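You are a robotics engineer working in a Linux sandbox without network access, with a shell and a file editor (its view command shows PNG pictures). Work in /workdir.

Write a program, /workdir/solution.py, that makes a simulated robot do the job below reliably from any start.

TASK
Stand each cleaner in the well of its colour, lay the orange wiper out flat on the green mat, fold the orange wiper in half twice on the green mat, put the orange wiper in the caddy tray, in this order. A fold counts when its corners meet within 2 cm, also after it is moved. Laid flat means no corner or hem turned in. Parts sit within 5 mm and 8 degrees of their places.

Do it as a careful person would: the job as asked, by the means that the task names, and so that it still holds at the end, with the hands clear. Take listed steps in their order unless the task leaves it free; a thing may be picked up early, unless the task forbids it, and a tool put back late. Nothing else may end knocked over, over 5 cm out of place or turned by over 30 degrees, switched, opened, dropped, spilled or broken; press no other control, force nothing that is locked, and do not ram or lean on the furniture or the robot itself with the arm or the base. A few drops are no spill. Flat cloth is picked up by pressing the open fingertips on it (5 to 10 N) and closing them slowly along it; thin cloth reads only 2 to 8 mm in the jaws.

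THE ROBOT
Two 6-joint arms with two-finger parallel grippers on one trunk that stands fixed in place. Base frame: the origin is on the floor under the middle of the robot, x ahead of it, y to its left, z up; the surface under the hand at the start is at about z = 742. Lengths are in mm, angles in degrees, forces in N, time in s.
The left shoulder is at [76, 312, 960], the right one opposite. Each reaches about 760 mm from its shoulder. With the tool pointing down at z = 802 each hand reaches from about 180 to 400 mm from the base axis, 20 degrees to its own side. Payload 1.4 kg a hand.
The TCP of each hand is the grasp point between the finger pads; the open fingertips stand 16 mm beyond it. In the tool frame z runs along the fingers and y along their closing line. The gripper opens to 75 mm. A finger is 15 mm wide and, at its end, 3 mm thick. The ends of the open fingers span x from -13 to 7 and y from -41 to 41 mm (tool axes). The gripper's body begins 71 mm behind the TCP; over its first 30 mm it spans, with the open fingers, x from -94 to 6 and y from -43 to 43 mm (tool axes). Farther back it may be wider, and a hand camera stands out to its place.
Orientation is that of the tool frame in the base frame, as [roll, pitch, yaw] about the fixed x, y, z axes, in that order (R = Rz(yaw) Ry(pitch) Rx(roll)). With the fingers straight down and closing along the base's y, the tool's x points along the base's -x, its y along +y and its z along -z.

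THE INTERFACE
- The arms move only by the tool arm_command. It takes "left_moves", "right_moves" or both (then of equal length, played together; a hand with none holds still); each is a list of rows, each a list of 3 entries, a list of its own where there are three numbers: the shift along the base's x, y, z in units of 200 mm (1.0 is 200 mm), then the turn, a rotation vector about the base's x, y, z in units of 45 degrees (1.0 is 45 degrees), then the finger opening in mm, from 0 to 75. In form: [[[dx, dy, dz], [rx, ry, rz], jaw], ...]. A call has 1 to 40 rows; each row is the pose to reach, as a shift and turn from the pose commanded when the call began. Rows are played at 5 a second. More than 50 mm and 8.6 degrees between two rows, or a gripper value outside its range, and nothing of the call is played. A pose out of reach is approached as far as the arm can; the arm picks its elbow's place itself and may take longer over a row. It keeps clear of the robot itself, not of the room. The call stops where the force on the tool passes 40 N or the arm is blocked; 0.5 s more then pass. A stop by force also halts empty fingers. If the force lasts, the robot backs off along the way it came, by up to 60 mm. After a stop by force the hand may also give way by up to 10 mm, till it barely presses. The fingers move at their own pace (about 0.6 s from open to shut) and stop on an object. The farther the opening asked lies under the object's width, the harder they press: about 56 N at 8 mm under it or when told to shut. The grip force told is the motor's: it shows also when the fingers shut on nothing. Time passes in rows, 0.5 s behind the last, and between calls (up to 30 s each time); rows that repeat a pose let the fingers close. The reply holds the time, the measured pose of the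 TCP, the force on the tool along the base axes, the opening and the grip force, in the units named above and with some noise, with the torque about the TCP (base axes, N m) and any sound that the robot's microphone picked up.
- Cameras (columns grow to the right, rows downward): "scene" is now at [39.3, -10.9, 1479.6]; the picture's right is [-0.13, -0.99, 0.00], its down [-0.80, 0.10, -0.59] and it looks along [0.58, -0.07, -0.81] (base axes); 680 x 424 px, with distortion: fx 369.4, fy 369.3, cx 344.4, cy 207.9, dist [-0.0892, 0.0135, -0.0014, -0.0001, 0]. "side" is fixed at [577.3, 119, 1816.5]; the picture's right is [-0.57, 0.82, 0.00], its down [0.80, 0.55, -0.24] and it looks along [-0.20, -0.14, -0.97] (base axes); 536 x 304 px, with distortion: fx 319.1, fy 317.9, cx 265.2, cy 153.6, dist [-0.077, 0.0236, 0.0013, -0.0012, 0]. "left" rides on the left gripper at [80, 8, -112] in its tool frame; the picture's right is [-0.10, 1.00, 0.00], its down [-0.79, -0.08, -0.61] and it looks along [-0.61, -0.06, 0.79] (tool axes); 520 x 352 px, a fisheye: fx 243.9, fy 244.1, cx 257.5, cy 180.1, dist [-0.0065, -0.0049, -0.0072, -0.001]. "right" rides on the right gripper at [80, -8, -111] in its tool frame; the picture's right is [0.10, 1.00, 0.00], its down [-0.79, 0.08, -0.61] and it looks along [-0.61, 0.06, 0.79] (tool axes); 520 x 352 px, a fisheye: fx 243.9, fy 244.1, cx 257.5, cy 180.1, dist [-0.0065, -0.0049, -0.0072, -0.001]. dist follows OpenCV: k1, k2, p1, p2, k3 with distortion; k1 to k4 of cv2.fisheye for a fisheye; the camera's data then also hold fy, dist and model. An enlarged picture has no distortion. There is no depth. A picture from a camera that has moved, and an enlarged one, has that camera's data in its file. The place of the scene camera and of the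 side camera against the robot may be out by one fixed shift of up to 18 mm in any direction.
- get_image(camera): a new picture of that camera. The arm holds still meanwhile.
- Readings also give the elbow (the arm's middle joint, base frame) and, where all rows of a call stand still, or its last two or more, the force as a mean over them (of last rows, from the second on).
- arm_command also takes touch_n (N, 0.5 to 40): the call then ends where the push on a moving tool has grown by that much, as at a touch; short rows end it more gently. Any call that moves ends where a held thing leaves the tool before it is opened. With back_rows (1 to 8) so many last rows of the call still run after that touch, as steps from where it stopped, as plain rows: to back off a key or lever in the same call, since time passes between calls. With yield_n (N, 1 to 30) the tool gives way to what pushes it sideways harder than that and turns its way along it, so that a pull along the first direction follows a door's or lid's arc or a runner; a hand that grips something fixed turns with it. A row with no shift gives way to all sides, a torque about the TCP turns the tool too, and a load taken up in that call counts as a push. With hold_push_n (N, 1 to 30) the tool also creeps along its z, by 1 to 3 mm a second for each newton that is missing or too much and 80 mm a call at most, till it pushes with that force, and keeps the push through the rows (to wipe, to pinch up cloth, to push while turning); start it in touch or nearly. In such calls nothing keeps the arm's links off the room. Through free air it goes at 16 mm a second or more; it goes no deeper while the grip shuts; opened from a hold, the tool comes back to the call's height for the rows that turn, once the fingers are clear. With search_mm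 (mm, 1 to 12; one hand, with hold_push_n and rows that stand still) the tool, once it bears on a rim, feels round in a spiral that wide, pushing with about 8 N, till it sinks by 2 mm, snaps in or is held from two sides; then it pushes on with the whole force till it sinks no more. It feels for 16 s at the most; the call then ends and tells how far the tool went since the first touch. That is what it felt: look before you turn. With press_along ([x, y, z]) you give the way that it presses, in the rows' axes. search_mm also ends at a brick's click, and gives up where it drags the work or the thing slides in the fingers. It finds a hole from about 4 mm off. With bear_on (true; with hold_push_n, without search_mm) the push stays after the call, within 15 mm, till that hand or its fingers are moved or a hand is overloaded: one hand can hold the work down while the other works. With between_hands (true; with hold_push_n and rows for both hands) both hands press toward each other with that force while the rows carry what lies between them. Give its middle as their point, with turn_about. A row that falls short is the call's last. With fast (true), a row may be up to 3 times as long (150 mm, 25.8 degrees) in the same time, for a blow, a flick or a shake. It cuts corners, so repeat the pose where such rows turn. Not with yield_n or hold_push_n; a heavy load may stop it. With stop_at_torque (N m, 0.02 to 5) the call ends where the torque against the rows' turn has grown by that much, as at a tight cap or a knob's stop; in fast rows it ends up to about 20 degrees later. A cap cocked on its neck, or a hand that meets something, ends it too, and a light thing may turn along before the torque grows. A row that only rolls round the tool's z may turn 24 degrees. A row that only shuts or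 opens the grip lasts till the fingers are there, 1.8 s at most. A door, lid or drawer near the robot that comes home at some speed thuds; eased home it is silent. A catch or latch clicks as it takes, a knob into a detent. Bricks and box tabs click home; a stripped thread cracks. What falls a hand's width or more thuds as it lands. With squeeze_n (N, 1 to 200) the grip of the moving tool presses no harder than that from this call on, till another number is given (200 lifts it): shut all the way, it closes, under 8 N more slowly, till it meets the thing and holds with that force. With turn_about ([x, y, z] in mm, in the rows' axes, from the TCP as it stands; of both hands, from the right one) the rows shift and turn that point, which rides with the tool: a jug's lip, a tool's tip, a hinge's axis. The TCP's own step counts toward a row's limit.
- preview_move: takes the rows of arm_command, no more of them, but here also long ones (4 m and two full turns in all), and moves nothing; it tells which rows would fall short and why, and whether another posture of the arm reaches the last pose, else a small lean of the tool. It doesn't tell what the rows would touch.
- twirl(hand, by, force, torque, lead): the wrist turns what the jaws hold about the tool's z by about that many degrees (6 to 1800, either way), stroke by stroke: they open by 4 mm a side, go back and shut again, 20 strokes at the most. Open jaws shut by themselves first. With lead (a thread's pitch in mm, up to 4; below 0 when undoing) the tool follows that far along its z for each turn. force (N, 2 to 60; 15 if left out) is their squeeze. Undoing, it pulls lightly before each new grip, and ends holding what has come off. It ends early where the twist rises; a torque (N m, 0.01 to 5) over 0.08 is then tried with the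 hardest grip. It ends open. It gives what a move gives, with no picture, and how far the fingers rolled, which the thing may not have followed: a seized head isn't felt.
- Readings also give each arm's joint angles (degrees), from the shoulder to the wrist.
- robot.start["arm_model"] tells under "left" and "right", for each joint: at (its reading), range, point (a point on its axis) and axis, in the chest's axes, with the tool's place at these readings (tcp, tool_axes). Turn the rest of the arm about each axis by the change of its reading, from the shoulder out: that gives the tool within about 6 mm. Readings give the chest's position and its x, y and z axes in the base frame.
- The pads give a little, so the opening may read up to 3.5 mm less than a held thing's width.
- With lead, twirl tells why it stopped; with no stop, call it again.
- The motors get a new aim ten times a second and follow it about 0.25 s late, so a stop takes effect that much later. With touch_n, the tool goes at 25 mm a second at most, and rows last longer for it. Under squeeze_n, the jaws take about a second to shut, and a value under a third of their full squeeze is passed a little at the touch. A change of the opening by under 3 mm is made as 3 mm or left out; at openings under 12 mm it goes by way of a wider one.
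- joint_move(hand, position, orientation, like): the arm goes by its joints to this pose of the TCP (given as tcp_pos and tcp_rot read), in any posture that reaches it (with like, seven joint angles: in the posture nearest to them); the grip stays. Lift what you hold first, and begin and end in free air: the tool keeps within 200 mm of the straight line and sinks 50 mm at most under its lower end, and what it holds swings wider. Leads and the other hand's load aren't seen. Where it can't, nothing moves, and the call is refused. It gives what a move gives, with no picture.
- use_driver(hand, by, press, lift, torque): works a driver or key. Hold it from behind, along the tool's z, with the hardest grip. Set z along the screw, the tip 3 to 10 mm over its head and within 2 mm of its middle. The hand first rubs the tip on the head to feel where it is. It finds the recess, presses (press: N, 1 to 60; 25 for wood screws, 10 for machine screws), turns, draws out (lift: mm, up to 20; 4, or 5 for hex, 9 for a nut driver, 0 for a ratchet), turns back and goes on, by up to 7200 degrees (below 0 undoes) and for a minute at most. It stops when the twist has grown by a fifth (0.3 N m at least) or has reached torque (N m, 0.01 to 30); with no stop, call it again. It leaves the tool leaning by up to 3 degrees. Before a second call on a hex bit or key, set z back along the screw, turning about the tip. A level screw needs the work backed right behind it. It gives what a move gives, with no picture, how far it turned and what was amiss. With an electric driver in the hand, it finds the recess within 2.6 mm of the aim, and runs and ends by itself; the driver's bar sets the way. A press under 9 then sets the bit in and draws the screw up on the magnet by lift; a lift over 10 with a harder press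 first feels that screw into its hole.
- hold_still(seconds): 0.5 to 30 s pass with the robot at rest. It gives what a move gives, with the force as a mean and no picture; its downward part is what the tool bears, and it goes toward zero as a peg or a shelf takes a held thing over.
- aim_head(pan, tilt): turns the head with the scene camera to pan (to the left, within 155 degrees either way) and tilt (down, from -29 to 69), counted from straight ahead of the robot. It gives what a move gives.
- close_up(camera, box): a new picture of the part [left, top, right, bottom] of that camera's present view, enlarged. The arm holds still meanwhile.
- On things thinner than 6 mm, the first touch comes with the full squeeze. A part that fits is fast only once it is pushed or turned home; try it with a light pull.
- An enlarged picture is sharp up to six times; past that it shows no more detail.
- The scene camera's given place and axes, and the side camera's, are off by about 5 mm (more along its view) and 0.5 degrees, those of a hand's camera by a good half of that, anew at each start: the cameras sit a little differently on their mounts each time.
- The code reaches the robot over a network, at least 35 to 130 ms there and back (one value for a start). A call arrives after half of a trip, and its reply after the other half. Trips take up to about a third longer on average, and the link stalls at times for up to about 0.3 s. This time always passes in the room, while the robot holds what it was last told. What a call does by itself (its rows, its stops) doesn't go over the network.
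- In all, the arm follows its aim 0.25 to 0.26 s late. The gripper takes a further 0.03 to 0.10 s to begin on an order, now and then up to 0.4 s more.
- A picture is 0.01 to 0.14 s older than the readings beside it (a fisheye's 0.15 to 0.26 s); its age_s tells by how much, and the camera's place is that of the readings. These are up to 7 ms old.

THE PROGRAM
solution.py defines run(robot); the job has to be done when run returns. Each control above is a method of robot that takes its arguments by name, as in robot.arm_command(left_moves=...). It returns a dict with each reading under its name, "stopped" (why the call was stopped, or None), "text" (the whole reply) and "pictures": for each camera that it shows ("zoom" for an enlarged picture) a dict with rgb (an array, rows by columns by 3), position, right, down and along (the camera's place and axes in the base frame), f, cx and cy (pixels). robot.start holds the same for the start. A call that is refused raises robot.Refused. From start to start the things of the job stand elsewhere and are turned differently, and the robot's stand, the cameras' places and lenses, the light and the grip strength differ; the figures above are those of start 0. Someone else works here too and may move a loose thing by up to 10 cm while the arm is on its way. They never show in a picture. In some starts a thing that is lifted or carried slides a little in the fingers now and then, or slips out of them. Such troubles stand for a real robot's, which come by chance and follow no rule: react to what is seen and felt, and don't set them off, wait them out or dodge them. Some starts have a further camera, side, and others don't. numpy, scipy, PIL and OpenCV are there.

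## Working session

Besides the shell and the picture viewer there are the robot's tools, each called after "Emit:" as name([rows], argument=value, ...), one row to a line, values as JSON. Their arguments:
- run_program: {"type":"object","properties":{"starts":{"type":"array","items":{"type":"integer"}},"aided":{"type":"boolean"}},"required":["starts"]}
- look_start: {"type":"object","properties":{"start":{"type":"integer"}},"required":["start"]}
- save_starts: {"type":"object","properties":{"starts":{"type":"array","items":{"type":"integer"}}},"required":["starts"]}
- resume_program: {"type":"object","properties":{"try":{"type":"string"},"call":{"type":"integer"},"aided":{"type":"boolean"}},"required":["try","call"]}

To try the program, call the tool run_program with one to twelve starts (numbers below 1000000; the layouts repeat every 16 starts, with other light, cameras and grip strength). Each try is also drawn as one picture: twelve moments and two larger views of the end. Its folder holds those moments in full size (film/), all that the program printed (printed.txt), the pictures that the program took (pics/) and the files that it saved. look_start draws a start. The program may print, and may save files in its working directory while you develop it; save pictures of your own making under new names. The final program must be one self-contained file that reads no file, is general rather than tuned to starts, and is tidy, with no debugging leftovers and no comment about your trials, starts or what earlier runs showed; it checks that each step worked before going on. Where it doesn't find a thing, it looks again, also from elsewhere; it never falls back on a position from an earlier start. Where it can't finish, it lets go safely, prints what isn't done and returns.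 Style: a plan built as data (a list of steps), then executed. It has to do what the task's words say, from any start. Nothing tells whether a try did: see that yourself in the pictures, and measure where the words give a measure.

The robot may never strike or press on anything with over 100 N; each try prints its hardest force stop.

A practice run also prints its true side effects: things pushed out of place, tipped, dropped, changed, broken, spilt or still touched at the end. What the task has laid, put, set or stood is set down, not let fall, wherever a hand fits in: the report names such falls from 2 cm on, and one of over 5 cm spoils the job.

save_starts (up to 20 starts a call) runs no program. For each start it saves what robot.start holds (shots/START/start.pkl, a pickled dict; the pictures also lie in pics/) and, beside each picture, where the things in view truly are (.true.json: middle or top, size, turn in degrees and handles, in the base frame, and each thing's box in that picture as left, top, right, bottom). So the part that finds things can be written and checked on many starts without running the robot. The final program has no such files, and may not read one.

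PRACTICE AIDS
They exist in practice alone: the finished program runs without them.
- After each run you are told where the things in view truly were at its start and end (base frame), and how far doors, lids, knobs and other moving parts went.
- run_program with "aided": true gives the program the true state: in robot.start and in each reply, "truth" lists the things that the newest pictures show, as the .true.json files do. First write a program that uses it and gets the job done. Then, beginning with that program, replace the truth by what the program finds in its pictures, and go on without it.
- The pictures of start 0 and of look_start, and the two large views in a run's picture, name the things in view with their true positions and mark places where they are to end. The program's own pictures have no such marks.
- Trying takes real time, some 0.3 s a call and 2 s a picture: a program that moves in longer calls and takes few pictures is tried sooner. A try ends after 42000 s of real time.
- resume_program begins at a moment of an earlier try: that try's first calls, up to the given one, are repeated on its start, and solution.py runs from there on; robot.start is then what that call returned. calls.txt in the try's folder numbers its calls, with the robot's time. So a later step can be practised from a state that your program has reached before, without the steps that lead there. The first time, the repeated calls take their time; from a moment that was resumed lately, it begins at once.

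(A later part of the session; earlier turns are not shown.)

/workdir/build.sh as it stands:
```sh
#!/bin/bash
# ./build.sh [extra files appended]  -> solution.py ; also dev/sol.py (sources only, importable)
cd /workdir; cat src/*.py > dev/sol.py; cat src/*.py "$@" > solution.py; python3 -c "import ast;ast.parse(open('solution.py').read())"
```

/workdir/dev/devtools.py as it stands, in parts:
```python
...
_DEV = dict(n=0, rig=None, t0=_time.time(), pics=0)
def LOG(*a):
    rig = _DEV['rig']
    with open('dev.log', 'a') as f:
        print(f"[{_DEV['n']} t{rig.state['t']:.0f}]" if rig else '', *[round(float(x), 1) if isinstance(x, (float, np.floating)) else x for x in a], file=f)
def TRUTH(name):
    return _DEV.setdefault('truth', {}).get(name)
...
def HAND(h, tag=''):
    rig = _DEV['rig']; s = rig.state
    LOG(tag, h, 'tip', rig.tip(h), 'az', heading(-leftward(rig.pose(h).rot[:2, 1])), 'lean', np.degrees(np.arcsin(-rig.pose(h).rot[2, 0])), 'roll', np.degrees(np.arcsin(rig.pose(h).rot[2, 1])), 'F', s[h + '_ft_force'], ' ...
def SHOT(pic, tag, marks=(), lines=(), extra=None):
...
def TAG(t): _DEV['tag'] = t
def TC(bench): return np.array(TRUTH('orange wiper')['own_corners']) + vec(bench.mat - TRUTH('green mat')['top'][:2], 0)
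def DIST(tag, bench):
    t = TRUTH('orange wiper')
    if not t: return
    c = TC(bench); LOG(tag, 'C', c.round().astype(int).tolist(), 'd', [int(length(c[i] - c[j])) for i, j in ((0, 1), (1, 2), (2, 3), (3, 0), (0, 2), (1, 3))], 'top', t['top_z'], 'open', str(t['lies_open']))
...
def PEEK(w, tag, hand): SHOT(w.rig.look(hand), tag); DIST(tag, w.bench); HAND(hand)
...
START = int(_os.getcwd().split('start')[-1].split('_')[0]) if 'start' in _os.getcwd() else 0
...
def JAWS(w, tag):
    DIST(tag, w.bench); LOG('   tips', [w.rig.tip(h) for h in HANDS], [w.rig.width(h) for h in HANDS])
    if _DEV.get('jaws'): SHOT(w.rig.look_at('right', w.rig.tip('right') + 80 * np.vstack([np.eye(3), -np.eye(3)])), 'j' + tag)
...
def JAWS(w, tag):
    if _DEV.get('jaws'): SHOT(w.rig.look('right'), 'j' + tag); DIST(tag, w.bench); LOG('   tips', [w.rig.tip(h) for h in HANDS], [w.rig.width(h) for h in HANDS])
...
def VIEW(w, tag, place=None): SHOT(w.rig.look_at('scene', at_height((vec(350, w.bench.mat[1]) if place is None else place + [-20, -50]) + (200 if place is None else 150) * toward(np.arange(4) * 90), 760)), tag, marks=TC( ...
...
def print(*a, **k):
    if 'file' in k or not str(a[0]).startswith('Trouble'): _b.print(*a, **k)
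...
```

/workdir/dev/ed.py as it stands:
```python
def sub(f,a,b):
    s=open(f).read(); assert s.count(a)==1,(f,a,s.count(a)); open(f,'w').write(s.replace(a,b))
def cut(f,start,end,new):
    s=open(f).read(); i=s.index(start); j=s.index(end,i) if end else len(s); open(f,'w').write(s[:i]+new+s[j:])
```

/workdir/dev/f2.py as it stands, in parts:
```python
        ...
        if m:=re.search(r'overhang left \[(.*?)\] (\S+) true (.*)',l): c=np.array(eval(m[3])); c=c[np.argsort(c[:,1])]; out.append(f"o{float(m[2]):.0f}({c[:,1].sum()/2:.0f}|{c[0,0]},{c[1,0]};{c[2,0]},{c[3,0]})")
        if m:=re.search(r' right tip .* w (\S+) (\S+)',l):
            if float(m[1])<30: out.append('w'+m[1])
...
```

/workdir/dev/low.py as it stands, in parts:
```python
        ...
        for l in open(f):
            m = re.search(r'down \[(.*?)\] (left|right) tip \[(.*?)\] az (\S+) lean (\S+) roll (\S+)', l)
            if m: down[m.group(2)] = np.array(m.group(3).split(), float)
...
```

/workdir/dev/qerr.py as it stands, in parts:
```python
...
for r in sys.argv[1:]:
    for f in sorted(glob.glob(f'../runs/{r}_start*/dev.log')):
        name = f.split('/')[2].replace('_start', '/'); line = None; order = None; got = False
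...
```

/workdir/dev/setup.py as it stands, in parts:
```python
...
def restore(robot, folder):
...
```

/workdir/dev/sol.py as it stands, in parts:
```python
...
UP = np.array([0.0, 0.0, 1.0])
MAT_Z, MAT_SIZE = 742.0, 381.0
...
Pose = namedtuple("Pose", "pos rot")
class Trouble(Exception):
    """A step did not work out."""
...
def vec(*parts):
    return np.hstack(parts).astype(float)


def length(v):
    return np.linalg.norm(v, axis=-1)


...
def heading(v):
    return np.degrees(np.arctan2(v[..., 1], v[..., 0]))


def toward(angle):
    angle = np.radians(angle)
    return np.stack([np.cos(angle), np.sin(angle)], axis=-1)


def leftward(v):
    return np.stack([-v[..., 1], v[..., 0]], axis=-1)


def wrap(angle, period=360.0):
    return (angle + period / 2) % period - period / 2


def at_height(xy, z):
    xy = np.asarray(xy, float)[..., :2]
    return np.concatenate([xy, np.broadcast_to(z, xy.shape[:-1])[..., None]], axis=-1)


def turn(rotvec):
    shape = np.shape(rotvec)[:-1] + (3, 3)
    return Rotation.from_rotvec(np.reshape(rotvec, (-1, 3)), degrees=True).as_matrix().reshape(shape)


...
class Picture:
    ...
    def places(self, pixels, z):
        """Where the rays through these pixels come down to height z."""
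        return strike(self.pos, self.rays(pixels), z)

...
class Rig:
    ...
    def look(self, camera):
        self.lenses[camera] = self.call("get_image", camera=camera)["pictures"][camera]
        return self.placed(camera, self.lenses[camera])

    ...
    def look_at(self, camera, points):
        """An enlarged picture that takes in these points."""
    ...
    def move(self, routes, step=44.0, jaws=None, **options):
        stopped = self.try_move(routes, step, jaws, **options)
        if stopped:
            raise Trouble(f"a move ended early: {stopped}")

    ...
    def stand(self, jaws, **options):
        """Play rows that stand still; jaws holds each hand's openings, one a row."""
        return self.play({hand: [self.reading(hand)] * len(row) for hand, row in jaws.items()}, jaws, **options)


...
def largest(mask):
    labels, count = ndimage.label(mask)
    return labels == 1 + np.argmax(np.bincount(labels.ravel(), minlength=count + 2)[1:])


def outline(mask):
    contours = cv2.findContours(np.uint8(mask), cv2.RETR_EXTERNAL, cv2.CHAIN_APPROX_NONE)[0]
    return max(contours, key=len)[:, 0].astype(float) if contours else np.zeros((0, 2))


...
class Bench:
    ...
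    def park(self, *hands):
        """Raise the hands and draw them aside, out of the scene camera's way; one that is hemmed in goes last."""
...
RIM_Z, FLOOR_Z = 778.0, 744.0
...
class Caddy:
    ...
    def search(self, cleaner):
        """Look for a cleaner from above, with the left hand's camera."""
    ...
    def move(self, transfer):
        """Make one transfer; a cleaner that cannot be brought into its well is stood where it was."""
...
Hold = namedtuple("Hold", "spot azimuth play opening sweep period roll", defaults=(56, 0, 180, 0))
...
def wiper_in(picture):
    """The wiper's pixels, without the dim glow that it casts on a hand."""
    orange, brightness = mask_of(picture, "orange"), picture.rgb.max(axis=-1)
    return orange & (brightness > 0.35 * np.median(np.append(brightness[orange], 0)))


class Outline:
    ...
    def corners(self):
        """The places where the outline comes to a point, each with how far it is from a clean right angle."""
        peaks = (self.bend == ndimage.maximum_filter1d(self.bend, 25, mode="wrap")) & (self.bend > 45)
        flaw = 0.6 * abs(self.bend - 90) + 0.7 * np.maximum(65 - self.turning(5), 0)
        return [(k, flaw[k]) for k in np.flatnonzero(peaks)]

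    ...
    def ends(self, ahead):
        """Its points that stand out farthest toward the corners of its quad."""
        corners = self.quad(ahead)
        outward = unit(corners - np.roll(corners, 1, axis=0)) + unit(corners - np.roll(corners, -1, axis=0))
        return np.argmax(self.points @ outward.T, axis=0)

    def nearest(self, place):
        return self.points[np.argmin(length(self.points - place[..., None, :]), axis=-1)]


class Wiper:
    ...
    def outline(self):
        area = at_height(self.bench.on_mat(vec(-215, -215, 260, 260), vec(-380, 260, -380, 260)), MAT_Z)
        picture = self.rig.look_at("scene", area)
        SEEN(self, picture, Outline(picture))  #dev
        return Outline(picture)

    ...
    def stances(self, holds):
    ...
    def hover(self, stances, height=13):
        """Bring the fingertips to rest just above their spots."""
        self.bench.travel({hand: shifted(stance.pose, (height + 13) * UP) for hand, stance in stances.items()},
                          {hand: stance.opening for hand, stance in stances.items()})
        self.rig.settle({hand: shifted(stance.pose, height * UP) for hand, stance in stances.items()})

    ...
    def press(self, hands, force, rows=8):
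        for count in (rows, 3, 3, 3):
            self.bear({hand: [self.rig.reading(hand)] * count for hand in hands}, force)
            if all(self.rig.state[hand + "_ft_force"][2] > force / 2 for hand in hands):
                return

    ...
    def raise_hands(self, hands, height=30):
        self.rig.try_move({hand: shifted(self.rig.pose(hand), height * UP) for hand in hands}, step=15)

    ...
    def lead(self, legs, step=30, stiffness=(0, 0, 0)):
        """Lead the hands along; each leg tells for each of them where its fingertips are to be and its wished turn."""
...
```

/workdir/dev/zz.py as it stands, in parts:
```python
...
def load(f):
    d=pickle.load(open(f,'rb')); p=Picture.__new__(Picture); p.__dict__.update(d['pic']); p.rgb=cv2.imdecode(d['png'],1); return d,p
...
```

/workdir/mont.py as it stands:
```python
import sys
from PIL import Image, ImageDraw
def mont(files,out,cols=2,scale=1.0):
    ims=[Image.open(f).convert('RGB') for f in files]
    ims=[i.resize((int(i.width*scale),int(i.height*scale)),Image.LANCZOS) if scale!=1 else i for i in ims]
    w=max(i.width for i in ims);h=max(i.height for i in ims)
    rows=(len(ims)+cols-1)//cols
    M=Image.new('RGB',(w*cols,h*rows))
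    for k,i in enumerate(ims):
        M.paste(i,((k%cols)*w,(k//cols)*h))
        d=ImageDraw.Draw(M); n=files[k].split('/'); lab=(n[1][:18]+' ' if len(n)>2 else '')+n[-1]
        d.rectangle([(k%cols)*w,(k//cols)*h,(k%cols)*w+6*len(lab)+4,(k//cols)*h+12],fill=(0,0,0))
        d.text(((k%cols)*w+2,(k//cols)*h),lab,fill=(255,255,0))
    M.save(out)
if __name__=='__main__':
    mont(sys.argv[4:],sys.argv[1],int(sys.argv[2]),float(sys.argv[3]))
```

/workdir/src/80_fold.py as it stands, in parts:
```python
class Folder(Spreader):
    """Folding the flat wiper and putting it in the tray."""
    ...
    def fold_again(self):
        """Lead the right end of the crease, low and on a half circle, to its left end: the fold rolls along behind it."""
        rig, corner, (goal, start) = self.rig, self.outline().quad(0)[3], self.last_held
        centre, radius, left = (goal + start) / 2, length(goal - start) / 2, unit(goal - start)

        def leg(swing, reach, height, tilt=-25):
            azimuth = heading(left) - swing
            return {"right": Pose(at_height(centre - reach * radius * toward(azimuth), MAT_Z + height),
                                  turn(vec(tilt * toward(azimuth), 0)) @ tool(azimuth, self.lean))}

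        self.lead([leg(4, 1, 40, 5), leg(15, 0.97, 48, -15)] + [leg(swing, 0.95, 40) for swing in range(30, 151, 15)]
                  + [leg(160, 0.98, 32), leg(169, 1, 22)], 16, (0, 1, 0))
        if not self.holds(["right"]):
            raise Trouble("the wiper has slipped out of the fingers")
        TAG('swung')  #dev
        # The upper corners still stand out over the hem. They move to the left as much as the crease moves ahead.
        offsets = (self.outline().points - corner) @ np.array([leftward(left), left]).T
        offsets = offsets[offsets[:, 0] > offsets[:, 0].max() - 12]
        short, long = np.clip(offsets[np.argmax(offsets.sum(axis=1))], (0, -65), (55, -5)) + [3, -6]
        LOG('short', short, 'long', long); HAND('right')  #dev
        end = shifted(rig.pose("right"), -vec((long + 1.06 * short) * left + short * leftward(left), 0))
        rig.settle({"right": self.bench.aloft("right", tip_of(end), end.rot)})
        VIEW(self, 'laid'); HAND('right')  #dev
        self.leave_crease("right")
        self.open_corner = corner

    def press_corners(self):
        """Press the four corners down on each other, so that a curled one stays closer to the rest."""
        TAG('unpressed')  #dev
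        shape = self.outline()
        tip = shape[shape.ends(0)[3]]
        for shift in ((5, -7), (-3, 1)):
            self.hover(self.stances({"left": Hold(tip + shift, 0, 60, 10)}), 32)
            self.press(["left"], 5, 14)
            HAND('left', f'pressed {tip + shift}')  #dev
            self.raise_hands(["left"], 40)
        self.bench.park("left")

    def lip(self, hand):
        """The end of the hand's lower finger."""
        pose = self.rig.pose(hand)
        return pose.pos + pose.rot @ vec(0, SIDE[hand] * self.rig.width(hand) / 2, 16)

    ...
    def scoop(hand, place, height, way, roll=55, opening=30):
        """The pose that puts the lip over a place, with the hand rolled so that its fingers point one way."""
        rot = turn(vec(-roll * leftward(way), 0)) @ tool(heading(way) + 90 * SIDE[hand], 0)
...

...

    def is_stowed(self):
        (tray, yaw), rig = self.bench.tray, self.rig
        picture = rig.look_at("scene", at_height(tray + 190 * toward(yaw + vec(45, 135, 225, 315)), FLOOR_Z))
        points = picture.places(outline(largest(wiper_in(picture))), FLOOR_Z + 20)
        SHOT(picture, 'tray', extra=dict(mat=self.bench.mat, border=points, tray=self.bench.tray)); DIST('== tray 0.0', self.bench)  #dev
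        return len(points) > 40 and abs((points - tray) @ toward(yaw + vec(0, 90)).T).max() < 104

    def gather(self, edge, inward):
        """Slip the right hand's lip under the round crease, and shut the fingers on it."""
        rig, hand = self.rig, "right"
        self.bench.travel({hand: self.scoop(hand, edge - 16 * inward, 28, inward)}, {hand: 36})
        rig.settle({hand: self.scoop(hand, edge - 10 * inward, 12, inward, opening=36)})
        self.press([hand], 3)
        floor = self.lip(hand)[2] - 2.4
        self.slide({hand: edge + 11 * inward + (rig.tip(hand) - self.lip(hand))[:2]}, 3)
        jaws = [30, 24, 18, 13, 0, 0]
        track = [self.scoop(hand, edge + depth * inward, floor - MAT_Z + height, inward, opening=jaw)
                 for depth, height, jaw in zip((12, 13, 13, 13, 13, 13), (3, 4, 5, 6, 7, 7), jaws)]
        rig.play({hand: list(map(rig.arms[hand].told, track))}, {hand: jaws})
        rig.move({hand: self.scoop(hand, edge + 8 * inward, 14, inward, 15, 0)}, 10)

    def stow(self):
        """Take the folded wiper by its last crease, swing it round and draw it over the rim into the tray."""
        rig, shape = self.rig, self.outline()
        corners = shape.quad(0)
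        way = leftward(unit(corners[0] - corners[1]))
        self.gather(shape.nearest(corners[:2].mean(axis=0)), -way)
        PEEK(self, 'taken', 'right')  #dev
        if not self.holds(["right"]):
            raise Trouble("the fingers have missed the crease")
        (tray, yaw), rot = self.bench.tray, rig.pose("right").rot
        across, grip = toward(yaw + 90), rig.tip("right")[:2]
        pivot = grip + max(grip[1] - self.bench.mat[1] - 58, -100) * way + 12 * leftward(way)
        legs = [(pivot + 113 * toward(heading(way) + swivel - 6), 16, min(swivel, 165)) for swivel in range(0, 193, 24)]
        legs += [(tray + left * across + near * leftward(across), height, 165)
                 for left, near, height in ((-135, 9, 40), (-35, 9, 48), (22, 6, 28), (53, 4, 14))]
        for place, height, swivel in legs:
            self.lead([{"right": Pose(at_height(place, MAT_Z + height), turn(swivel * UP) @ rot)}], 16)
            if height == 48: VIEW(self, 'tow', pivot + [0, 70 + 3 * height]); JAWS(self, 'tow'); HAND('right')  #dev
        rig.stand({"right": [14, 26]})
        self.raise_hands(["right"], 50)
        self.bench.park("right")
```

View /workdir/v/m.png

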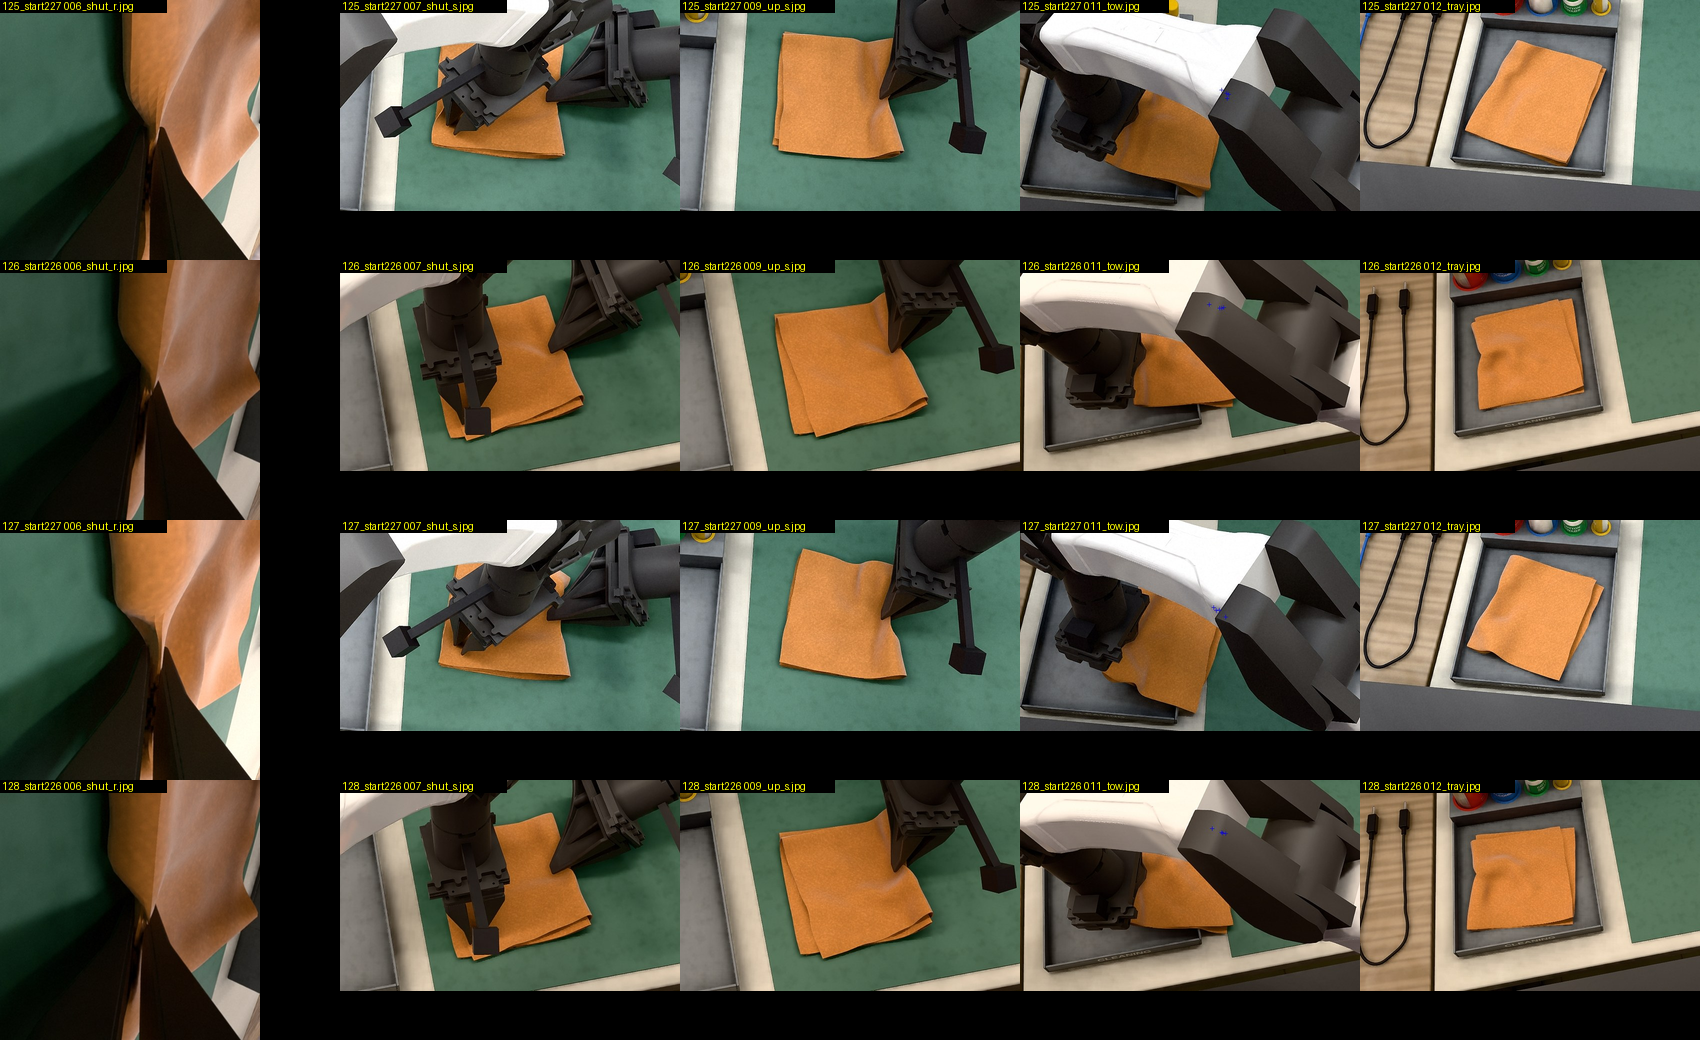

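```bash
cd /workdir/dev; cat > tr.py <<'E'
import re,sys,glob,pickle,cv2,numpy as np
from sol import *
for r in sys.argv[1:]:
  for d in sorted(glob.glob(f'../runs/{r}_start*')):
    fs=sorted(glob.glob(d+'/my/*_tray.pkl'))
    if not fs: continue
    p=pickle.load(open(fs[-1],'rb')); e=p.get('extra',p); b=e['border']; t,yaw=e['tray']
    q=(b-t)@toward(yaw+vec(0,90)).T
    a=wrap(cv2.minAreaRect(np.float32(q))[2],90)
    L=open(d+'/dev.log').read().split('\n')
    az=lambda k:[float(re.search(r'az (\S+)',m).group(1)) for i,l in enumerate(L) if k in l for m in L[i:i+4] if 'right tip' in m][-1:]
    print(d.split('/')[2].replace('_start','/'), t.round().astype(int), f'rot {a:4.0f} az {az("taken C")[0]:3.0f} {az("tow C")[0]:4.0f} near {q[:,0].min():4.0f} far {q[:,0].max():3.0f} right {q[:,1].min():4.0f} left {q[:,1].max():3.0f}')
E
python tr.py 102 107 116; python qerr.py 102 107 | cut -c1-42
```

```text
102/196 [296 127] rot  -12 az 165  165 near  -97 far  74 right  -82 left  89
102/197 [346 177] rot   -8 az 168  168 near  -96 far  66 right  -80 left  85
102/198 [294 181] rot   -9 az 160  160 near  -84 far  80 right  -80 left  84
102/202 [293 138] rot   -7 az  -3  164 near  -96 far  63 right  -73 left  90
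102/203 [292 279] rot  -19 az  -2  162 near  -97 far  89 right  -72 left 100
102/204 [289 284] rot   -1 az 152  152 near  -83 far  66 right  -65 left  86
102/205 [296 133] rot   -5 az 167  167 near  -94 far  66 right  -97 left  58
102/206 [336 222] rot   -2 az  -0  164 near  -76 far  78 right  -59 left  88
102/207 [337 174] rot  -10 az 164  164 near  -95 far  72 right  -75 left  92
107/208 [344 182] rot   -8 az 164  164 near  -96 far  65 right  -94 left  73
107/209 [299  82] rot   -8 az 165  165 near  -96 far  69 right  -92 left  67
107/210 [337  92] rot   -4 az 166  166 near  -84 far  73 right  -80 left  74
107/211 [296 134] rot  -11 az 162  162 near  -95 far  73 right  -80 left  92
107/212 [295 132] rot  -12 az  -2  164 near  -96 far  70 right  -75 left  95
107/213 [347 183] rot   -3 az 165  165 near  -76 far  72 right  -72 left  79
107/214 [303 181] rot    4 az 166  166 near  -77 far  79 right  -75 left  78
107/215 [339 182] rot   -4 az 166  166 near  -87 far  72 right  -76 left  79
107/217 [344 134] rot    1 az 167  167 near  -90 far  58 right  -69 left  76
107/218 [305 130] rot   -7 az 165  165 near  -96 far  67 right  -84 left  73
107/219 [294 278] rot    8 az 169  169 near  -65 far  99 right  -74 left  89
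116/220 [293 280] rot   -4 az   2  176 near  -86 far  73 right  -67 left  90
116/221 [296 128] rot   -7 az 168  168 near  -96 far  68 right  -98 left  60
116/222 [343 235] rot  -12 az 162  162 near  -95 far  78 right  -72 left  94
116/223 [343 174] rot   -7 az 164  164 near  -83 far  81 right  -72 left  87
116/224 [332 183] rot    0 az 166  166 near  -86 far  74 right  -71 left  76
116/225 [292  80] rot  -11 az   1  167 near  -96 far  71 right  -93 left  73
116/226 [340  76] rot    0 az 166  166 near  -77 far  77 right  -83 left  76
116/227 [284 130] rot  -12 az 162  162 near  -93 far  77 right  -80 left  90
116/228 [298 138] rot  -11 az 166  166 near  -96 far  69 right  -77 left  93
116/229 [347 182] rot   -8 az 165  165 near  -95 far  72 right  -91 left  73
116/230 [301 183] rot    3 az 168  168 near  -78 far  79 right  -69 left  86
102/196 Q13 -3,-1,1 -2,7,2 -2,-6,4     s [
102/197 Q12 4,3,2 2,3,4 4,8,8          s [
102/197 Q17 2,-3,4 -2,7,5 0,0,17       s [
102/198 Q12 -2,-6,1 -1,-9,8 0,2,10     s [
102/200 Q14 0,3,1 -3,-6,10 -2,-2,14    s [
102/200 Q26 1,-19,1 -1,7,3 -2,-9,5     s [
102/202 Q10 1,0,3 -3,2,5 -6,-6,5       s [
102/203 Q12 2,0,2 7,10,2 3,8,7         s [
102/204 Q20 -1,-1,1 -3,6,3 -2,-11,14   s [
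102/205 Q12 0,6,3 -3,6,5 -4,10,6       s [
102/206 Q19 1,-1,8 -2,6,10 -3,-1,19    s [
102/207 Q13 1,5,1 2,9,4 1,10,8         s [
107/208 Q11 -1,-4,1 -1,6,5 -2,-2,9     s [
107/209 Q 9 2,4,1 1,3,4 -1,5,8         s [
107/210 Q17 -4,1,1 -10,11,9 -11,2,9    s [
107/211 Q16 -2,-2,0 -6,3,5 -5,-7,13    s [
107/212 Q17 -2,-1,1 -10,1,9 -2,-14,9   s [
107/213 Q17 1,-4,0 2,8,12 2,5,14       s [
107/214 Q17 -1,1,2 -8,-4,11 -6,3,16    s [
107/215 Q29 5,-6,1 -5,0,21 -1,-6,28    s [
107/217 Q37 -19,-6,2 -8,18,7 -26,21,17 s [
107/218 Q13 -1,5,2 0,0,2 -1,-8,4       s [
107/219 Q28 -9,-12,0 5,3,4 -10,5,22    s [
```

```bash
cd /workdir; sed -n '/def aloft/,/^    def [a-z_]*(self/p' src/40_bench.py; cat /tmp/dry/k.py | sed -n '/stow/,+8p' | head -30
```

```text
    def aloft(self, hand, tip, rot, room=9.0, walls=(), opening=20, after=None, stiffness=(0, 0, 0)):
        """A pose with the fingertips at a point, turned from rot, and from the pose before, as little as can be.

        stiffness adds to the cost of turning about each of the tool's axes."""
        poses = tip_pose(tip, self.BENDS @ rot)
        cost = (self.BEND_COST + 15 * np.maximum(room - self.rig.arms[hand].room(poses), 0)
                + abs(self.BEND_TURNS @ rot) @ stiffness)
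        if after is not None:
            cost = cost + 0.7 * length(turn_between(after.rot, poses.rot))
        cost[cost > cost.min() + 120] = np.inf
        choice = functools.partial(self.cheapest, hand, poses, cost, gripper_points(opening))
        pose = choice(walls, 12, after) or choice(walls, 4, after) or choice((), 4, after) or choice((), 8)
        if pose is None:
            raise Trouble(f"the {hand} hand has no room at {np.round(tip)}")
        return pose

    def risk(self, arm, poses, body, but):
    for name,shape,f in (('drag',quarter,lambda:sp.drag(quarter)),('lay',flat,lambda:(setattr(sp,'last_held',[flat.middle+[-140,140],flat.middle+[-140,-140]]),sp.lay(sp.pair(flat)))),('lay2',flat,lambda:(setattr(sp,'last_held',[flat.middle+[140,140],flat.middle+[140,-140]]),sp.lay(sp.pair(flat)))),('lay3',slim,lambda:sp.lay(sp.pair(slim))),('fold1',flat,w.fold_once),('fold2',half,w.fold_again),('stroke',blunt,lambda:[(print('    ',h,tip_of(s.pose).round(),round(azimuth_of(s.pose)),round(lean_of(s.pose))),sp.stroke(h,s,u)) for h,s,u in (setattr(sp,'stroked',0) or sp.strokes(blunt))]),('press',quarter,w.press_corners),('stow',quarter,w.stow)):
        if len(sys.argv)>1 and name not in sys.argv: continue
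        S.Wiper.outline=lambda self:shape; worst[:]=[99,99,99,99,0]; t=time.time(); t0=r.s['t']
        try: f()
        except Trouble as e: print(e); bench.park(*HANDS)
        print('  ',name,round(r.s['t']-t0),f's cpu {time.time()-t:.0f} room/clear/gap/limb/tilt',np.round(worst).astype(int),*where)
```

```bash
cd /workdir; cp -r src old/src_128; cat > dev/e1.py <<'E'
from ed import *
f='src/80_fold.py'
cut(f, "    def press_corners(self):", "    def lip(self, hand):", '''    def hold_down(self, place):
        self.hover(self.stances({"left": Hold(place, 0, 60, 10)}), 32)
        self.press(["left"], 5, 14)
        HAND('left', f'pressed {place}')  #dev

    def press_corners(self):
        """Press the four corners down on each other, so that a curled one stays closer to the rest."""
        TAG('unpressed')  #dev
        shape = self.outline()
        for shift in ((5, -7), (-3, 1)):
            self.hold_down(shape[shape.ends(0)[3]] + shift)
            self.raise_hands(["left"], 40)
        self.bench.park("left")

''')
cut(f, "    def is_stowed(self):", "    def gather(self", '''    def in_tray(self, picture, height):
        """The wiper's outline, were it so high over the tray's floor: how far ahead and to the left of its middle."""
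        tray, yaw = self.bench.tray
        points = picture.places(outline(largest(wiper_in(picture))), FLOOR_Z + height)
        SHOT(picture, 'tray' if height > 9 else 'trail', extra=dict(mat=self.bench.mat, border=points, tray=self.bench.tray)); DIST('== tray 0.0' if height > 9 else 'trail', self.bench)  #dev
        if len(points) < 40:
            raise Trouble("the wiper is not to be seen at the tray")
        return (points - tray) @ toward(yaw + vec(0, 90)).T

    def is_stowed(self):
        tray, yaw = self.bench.tray
        picture = self.rig.look_at("scene", at_height(tray + 190 * toward(yaw + vec(45, 135, 225, 315)), FLOOR_Z))
        return abs(self.in_tray(picture, 20)).max() < 104

''')
sub(f, '''        rig.move({hand: self.scoop(hand, edge + 8 * inward, 14, inward, 15, 0)}, 10)
''', '')
cut(f, "        self.gather(shape.nearest(corners[:2]", "        PEEK(self, 'taken'", '''        edge = shape.nearest(corners[:2].mean(axis=0)) + 2 * way
        self.hold_down(shape[shape.ends(0)[3]] + [16, -24])  # or the fingers would draw the top layer in
        self.gather(edge, -way)
        self.raise_hands(["left"], 40)
        self.bench.park("left")
        rig.move({"right": self.scoop("right", edge - 8 * way, 14, -way, 15, 0)}, 10)
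''')
cut(f, "        legs = [(pivot + 113", "        rig.stand({\"right\": [14, 26]})", '''        about = 174 + wrap(yaw - 90 - heading(way))

        def draw(place, height, swivel=about):
            self.lead([{"right": Pose(at_height(place, MAT_Z + height), turn(min(swivel, about) * UP) @ rot)}], 16)

        for swivel in range(0, 193, 24):
            draw(pivot + 113 * toward(heading(way) + swivel - 6), 16, swivel)
        for left, near, height in ((-135, 7, 40), (-35, 6, 48), (22, 4, 28), (50, 2, 14)):
            draw(tray + left * across + near * leftward(across), height)
            if height == 48: VIEW(self, 'tow', pivot + [0, 70 + 3 * height]); JAWS(self, 'tow'); HAND('right')  #dev
        more = min(-79 - self.in_tray(rig.look("right"), 6)[:, 1].min(), 18)
        LOG('> more', more); HAND('right', '> end')  #dev
        if more > 3:
            draw(tray + (50 + more) * across + 2 * leftward(across), 14)
''')
sub(f, "+ [3, -6]", "+ [5, -6]")
E
PYTHONPATH=dev python dev/e1.py; cat > dev/expG2.py <<'E'

def REL(w, tag):
    c = TC(w.bench); o = _DEV.setdefault('ord', np.argsort(c[:, 2], kind='stable'))
    LOG('>', tag, round(max(length(a - b) for a in c for b in c)), (c[o] - c[o[0]])[1:].round().astype(int).tolist(), c[o[0]].round(), TRUTH('orange wiper')['top_z'])

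def run2(robot):
    rig, bench, _ = restore(robot, f'/workdir/runs/116_start{START}'); w = Folder(bench)
    w.outline(); REL(w, 'begin'); w.stow(); LOG('>', w.is_stowed()); REL(w, 'tray')
E
./build.sh dev/devtools.py dev/setup.py dev/expG2.py; cd /tmp/dry; grep -q in_tray k.py || sed -i 's/^        S.Wiper.outline=lambda self:shape;/        S.Folder.in_tray=lambda self,p,h:np.array([[0,-99.]]); S.Wiper.outline=lambda self:shape;/' k.py; python k.py stow 2>&1 | grep -v "^\[" | cut -c1-170 | tail -30
```

```text
(360, -95)
   stow 59 s cpu 2 room/clear/gap/limb/tilt [  7  12  72  75 -55]  r[291 297 755]   r[ 350 -120  783]
(410, -245)
   stow 59 s cpu 2 room/clear/gap/limb/tilt [  8   5  72  79 -55]  r[341 147 755]   r[ 350 -243  783]
(360, -245)
   stow 60 s cpu 2 room/clear/gap/limb/tilt [  8   5  72  79 -55]  r[291 147 755]   r[ 350 -243  783]
(360, -45)
   stow 60 s cpu 2 room/clear/gap/limb/tilt [ -3  13  72  59 -55] r[291 347 805]    r[350 -70 783]
(360, -195)
   stow 60 s cpu 2 room/clear/gap/limb/tilt [  9  11  72  81 -55]  r[291 197 755]   r[ 350 -200  804]
(410, -145)
   stow 59 s cpu 2 room/clear/gap/limb/tilt [  9  11  72  83 -55]  r[341 247 755]   r[ 350 -170  803]
```

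```bash
cd /workdir; sed -i 's/\[:, 1\].min(), 18)/[:, 1].min(), 15)/' src/80_fold.py; ./build.sh dev/devtools.py dev/setup.py dev/expG2.py
```

```text
(no output)
```

Emit:
resume_program(try="127_start227", call=489, aided=true)

```text
start 227: the program ran to its end; ended at 1055 s after 38 calls; force stops 0; side effects: none; picture: runs/129_start227/film.png
truly, at the start (base frame, mm): contact cleaner can middle [503.0, 42.0, 802.0], turned 78.0 degrees; alcohol bottle middle [603.0, 73.0, 790.0], turned 135.0 degrees; swab tube middle [517.0, 159.0, 785.0], turned -176.0 degrees; grease pen middle [502.0, 112.0, 795.0], turned -76.0 degrees; orange wiper middle [415.0, -214.0, 759.0], its own corners [[509.0, -150.0, 743.0], [477.0, -241.0, 743.0], [357.0, -245.0, 743.0], [383.0, -133.0, 766.0]], 29% lying open; green mat top [360.0, -195.0, 742.0], turned 90.0 degrees; caddy tray top [294.0, 130.0, 744.0], turned 90.0 degrees; blue lead middle [294.0, 433.0, 743.0]; brown lead middle [294.0, 535.0, 743.0]; black lead middle [294.0, 331.0, 743.0]; blue plug middle [422.0, 457.0, 746.0], turned -90.0 degrees; blue plug middle [422.0, 409.0, 746.0], turned -90.0 degrees; brown plug middle [422.0, 511.0, 746.0], turned -90.0 degrees; black plug middle [422.0, 355.0, 746.0], turned -90.0 degrees; brown plug middle [422.0, 559.0, 746.0], turned -90.0 degrees; black plug middle [422.0, 307.0, 746.0], turned -90.0 degrees
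truly, at the end (base frame, mm): contact cleaner can middle [423.0, 198.0, 807.0], turned 18.0 degrees; alcohol bottle middle [424.0, 144.0, 795.0], turned 74.0 degrees; swab tube middle [422.0, 96.0, 790.0], turned -96.0 degrees; grease pen middle [423.0, 57.0, 800.0], turned -170.0 degrees; orange wiper middle [303.0, 130.0, 749.0], its own corners [[370.0, 55.0, 752.0], [362.0, 55.0, 755.0], [367.0, 57.0, 755.0], [371.0, 57.0, 745.0]], 25% lying open; green mat top [360.0, -195.0, 742.0], turned 90.0 degrees; caddy tray top [294.0, 130.0, 744.0], turned 90.0 degrees; brown lead middle [294.0, 535.0, 743.0]; blue lead middle [294.0, 433.0, 743.0]; brown plug middle [422.0, 511.0, 746.0], turned -90.0 degrees; blue plug middle [422.0, 457.0, 746.0], turned -90.0 degrees; brown plug middle [422.0, 559.0, 746.0], turned -90.0 degrees; blue plug middle [422.0, 409.0, 746.0], turned -90.0 degrees; black lead middle [294.0, 331.0, 743.0]; black plug middle [422.0, 355.0, 746.0], turned -90.0 degrees; black plug middle [422.0, 307.0, 746.0], turned -90.0 degrees
```

Emit:
resume_program(try="128_start226", call=372, aided=true)

```text
start 226: the program ran to its end; ended at 748 s after 40 calls; force stops 0; side effects: none; picture: runs/130_start226/film.png
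truly, at the start (base frame, mm): contact cleaner can middle [621.0, 71.0, 802.0], turned 49.0 degrees; alcohol bottle middle [662.0, -186.0, 790.0], turned -121.0 degrees; swab tube middle [610.0, -21.0, 785.0], turned -82.0 degrees; grease pen middle [540.0, 108.0, 795.0], turned -113.0 degrees; orange wiper middle [430.0, -224.0, 759.0], its own corners [[546.0, -219.0, 745.0], [480.0, -278.0, 743.0], [341.0, -205.0, 744.0], [394.0, -110.0, 752.0]], 30% lying open; green mat top [410.0, -245.0, 742.0], turned 90.0 degrees; caddy tray top [344.0, 80.0, 744.0], turned 90.0 degrees; blue lead middle [344.0, 383.0, 743.0]; brown lead middle [344.0, 485.0, 743.0]; black lead middle [344.0, 281.0, 743.0]; blue plug middle [472.0, 407.0, 746.0], turned -90.0 degrees; brown plug middle [472.0, 461.0, 746.0], turned -90.0 degrees; blue plug middle [472.0, 359.0, 746.0], turned -90.0 degrees; brown plug middle [472.0, 509.0, 746.0], turned -90.0 degrees; black plug middle [472.0, 305.0, 746.0], turned -90.0 degrees; black plug middle [472.0, 257.0, 746.0], turned -90.0 degrees
truly, at the end (base frame, mm): contact cleaner can middle [473.0, 147.0, 807.0], turned 11.0 degrees; alcohol bottle middle [474.0, 95.0, 795.0], turned -93.0 degrees; swab tube middle [474.0, 47.0, 790.0], turned -32.0 degrees; grease pen middle [474.0, 8.0, 800.0], turned -45.0 degrees; orange wiper middle [356.0, 84.0, 749.0], its own corners [[432.0, 15.0, 751.0], [432.0, 19.0, 746.0], [431.0, 19.0, 745.0], [434.0, 37.0, 751.0]], 26% lying open; green mat top [410.0, -245.0, 742.0], turned 90.0 degrees; caddy tray top [344.0, 80.0, 744.0], turned 90.0 degrees; brown lead middle [344.0, 485.0, 743.0]; blue lead middle [344.0, 383.0, 743.0]; brown plug middle [472.0, 509.0, 746.0], turned -90.0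 degrees; brown plug middle [472.0, 461.0, 746.0], turned -90.0 degrees; blue plug middle [472.0, 407.0, 746.0], turned -90.0 degrees; blue plug middle [472.0, 359.0, 746.0], turned -90.0 degrees; black lead middle [344.0, 281.0, 743.0]; black plug middle [472.0, 305.0, 746.0], turned -90.0 degrees; blue work t-shirt middle [424.0, -766.0, 786.0], its own corners (two of the hem, then the upper outer ends) [[522.0, -809.0, 742.0], [490.0, -790.0, 741.0], [520.0, -726.0, 770.0], [520.0, -741.0, 744.0]], the middle of its top edge [365.0, -745.0, 819.0], 12% lying open
```

```bash
cd /workdir; grep -hE '> |trail C|TROUBLE|CRASH' runs/1{29,30}_start*/dev.log | cut -d']' -f2- | cut -c1-130; (cd dev; python tr.py 129 130); python mont.py v/m.png 4 0.62 $(for r in 129 130; do for k in taken tow trail tray; do ls runs/${r}_start*/my/*$k.jpg; done; done)
```

```text
 > begin 10 [[0, 2, 5], [6, 1, 8], [2, 3, 9]] [269. -46. 743.] 767.0
 trail C [[362, 54, 752], [354, 54, 755], [359, 55, 755], [363, 56, 745]] d [8, 5, 10, 7, 4, 13] top 789.0 open 0.22
 > more 2.6
 > end right tip [285.2 178.3 758.7] az 165.0 lean 5.2 roll -3.1 F [-2.1, -6.8, 3.1] w 3.9 36.3
 > True
 > tray 14 [[-1, -2, 7], [-9, -2, 10], [-4, 0, 10]] [363.  56. 745.] 768.0
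 > begin 16 [[-2, -4, 1], [-1, 2, 5], [-6, -13, 5]] [265. -91. 743.] 763.0
 trail C [[425, -7, 751], [424, -2, 746], [423, -3, 745], [427, 15, 751]] d [7, 1, 19, 22, 7, 17] top 772.0 open 0.23
 > more 10.6
 > end right tip [339.8 123.6 755.9] az 171.6 lean -12.0 roll 9.1 F [0.6, 2.5, 2.3] w 3.8 16.1
 > True
 > tray 22 [[1, 0, 1], [1, -4, 6], [3, 18, 6]] [429.  15. 745.] 767.0
129/227 [286 129] rot   -5 az 166  166 near  -75 far  80 right  -76 left  79
130/226 [341  76] rot    5 az 163  163 near  -72 far  83 right  -73 left  85
```

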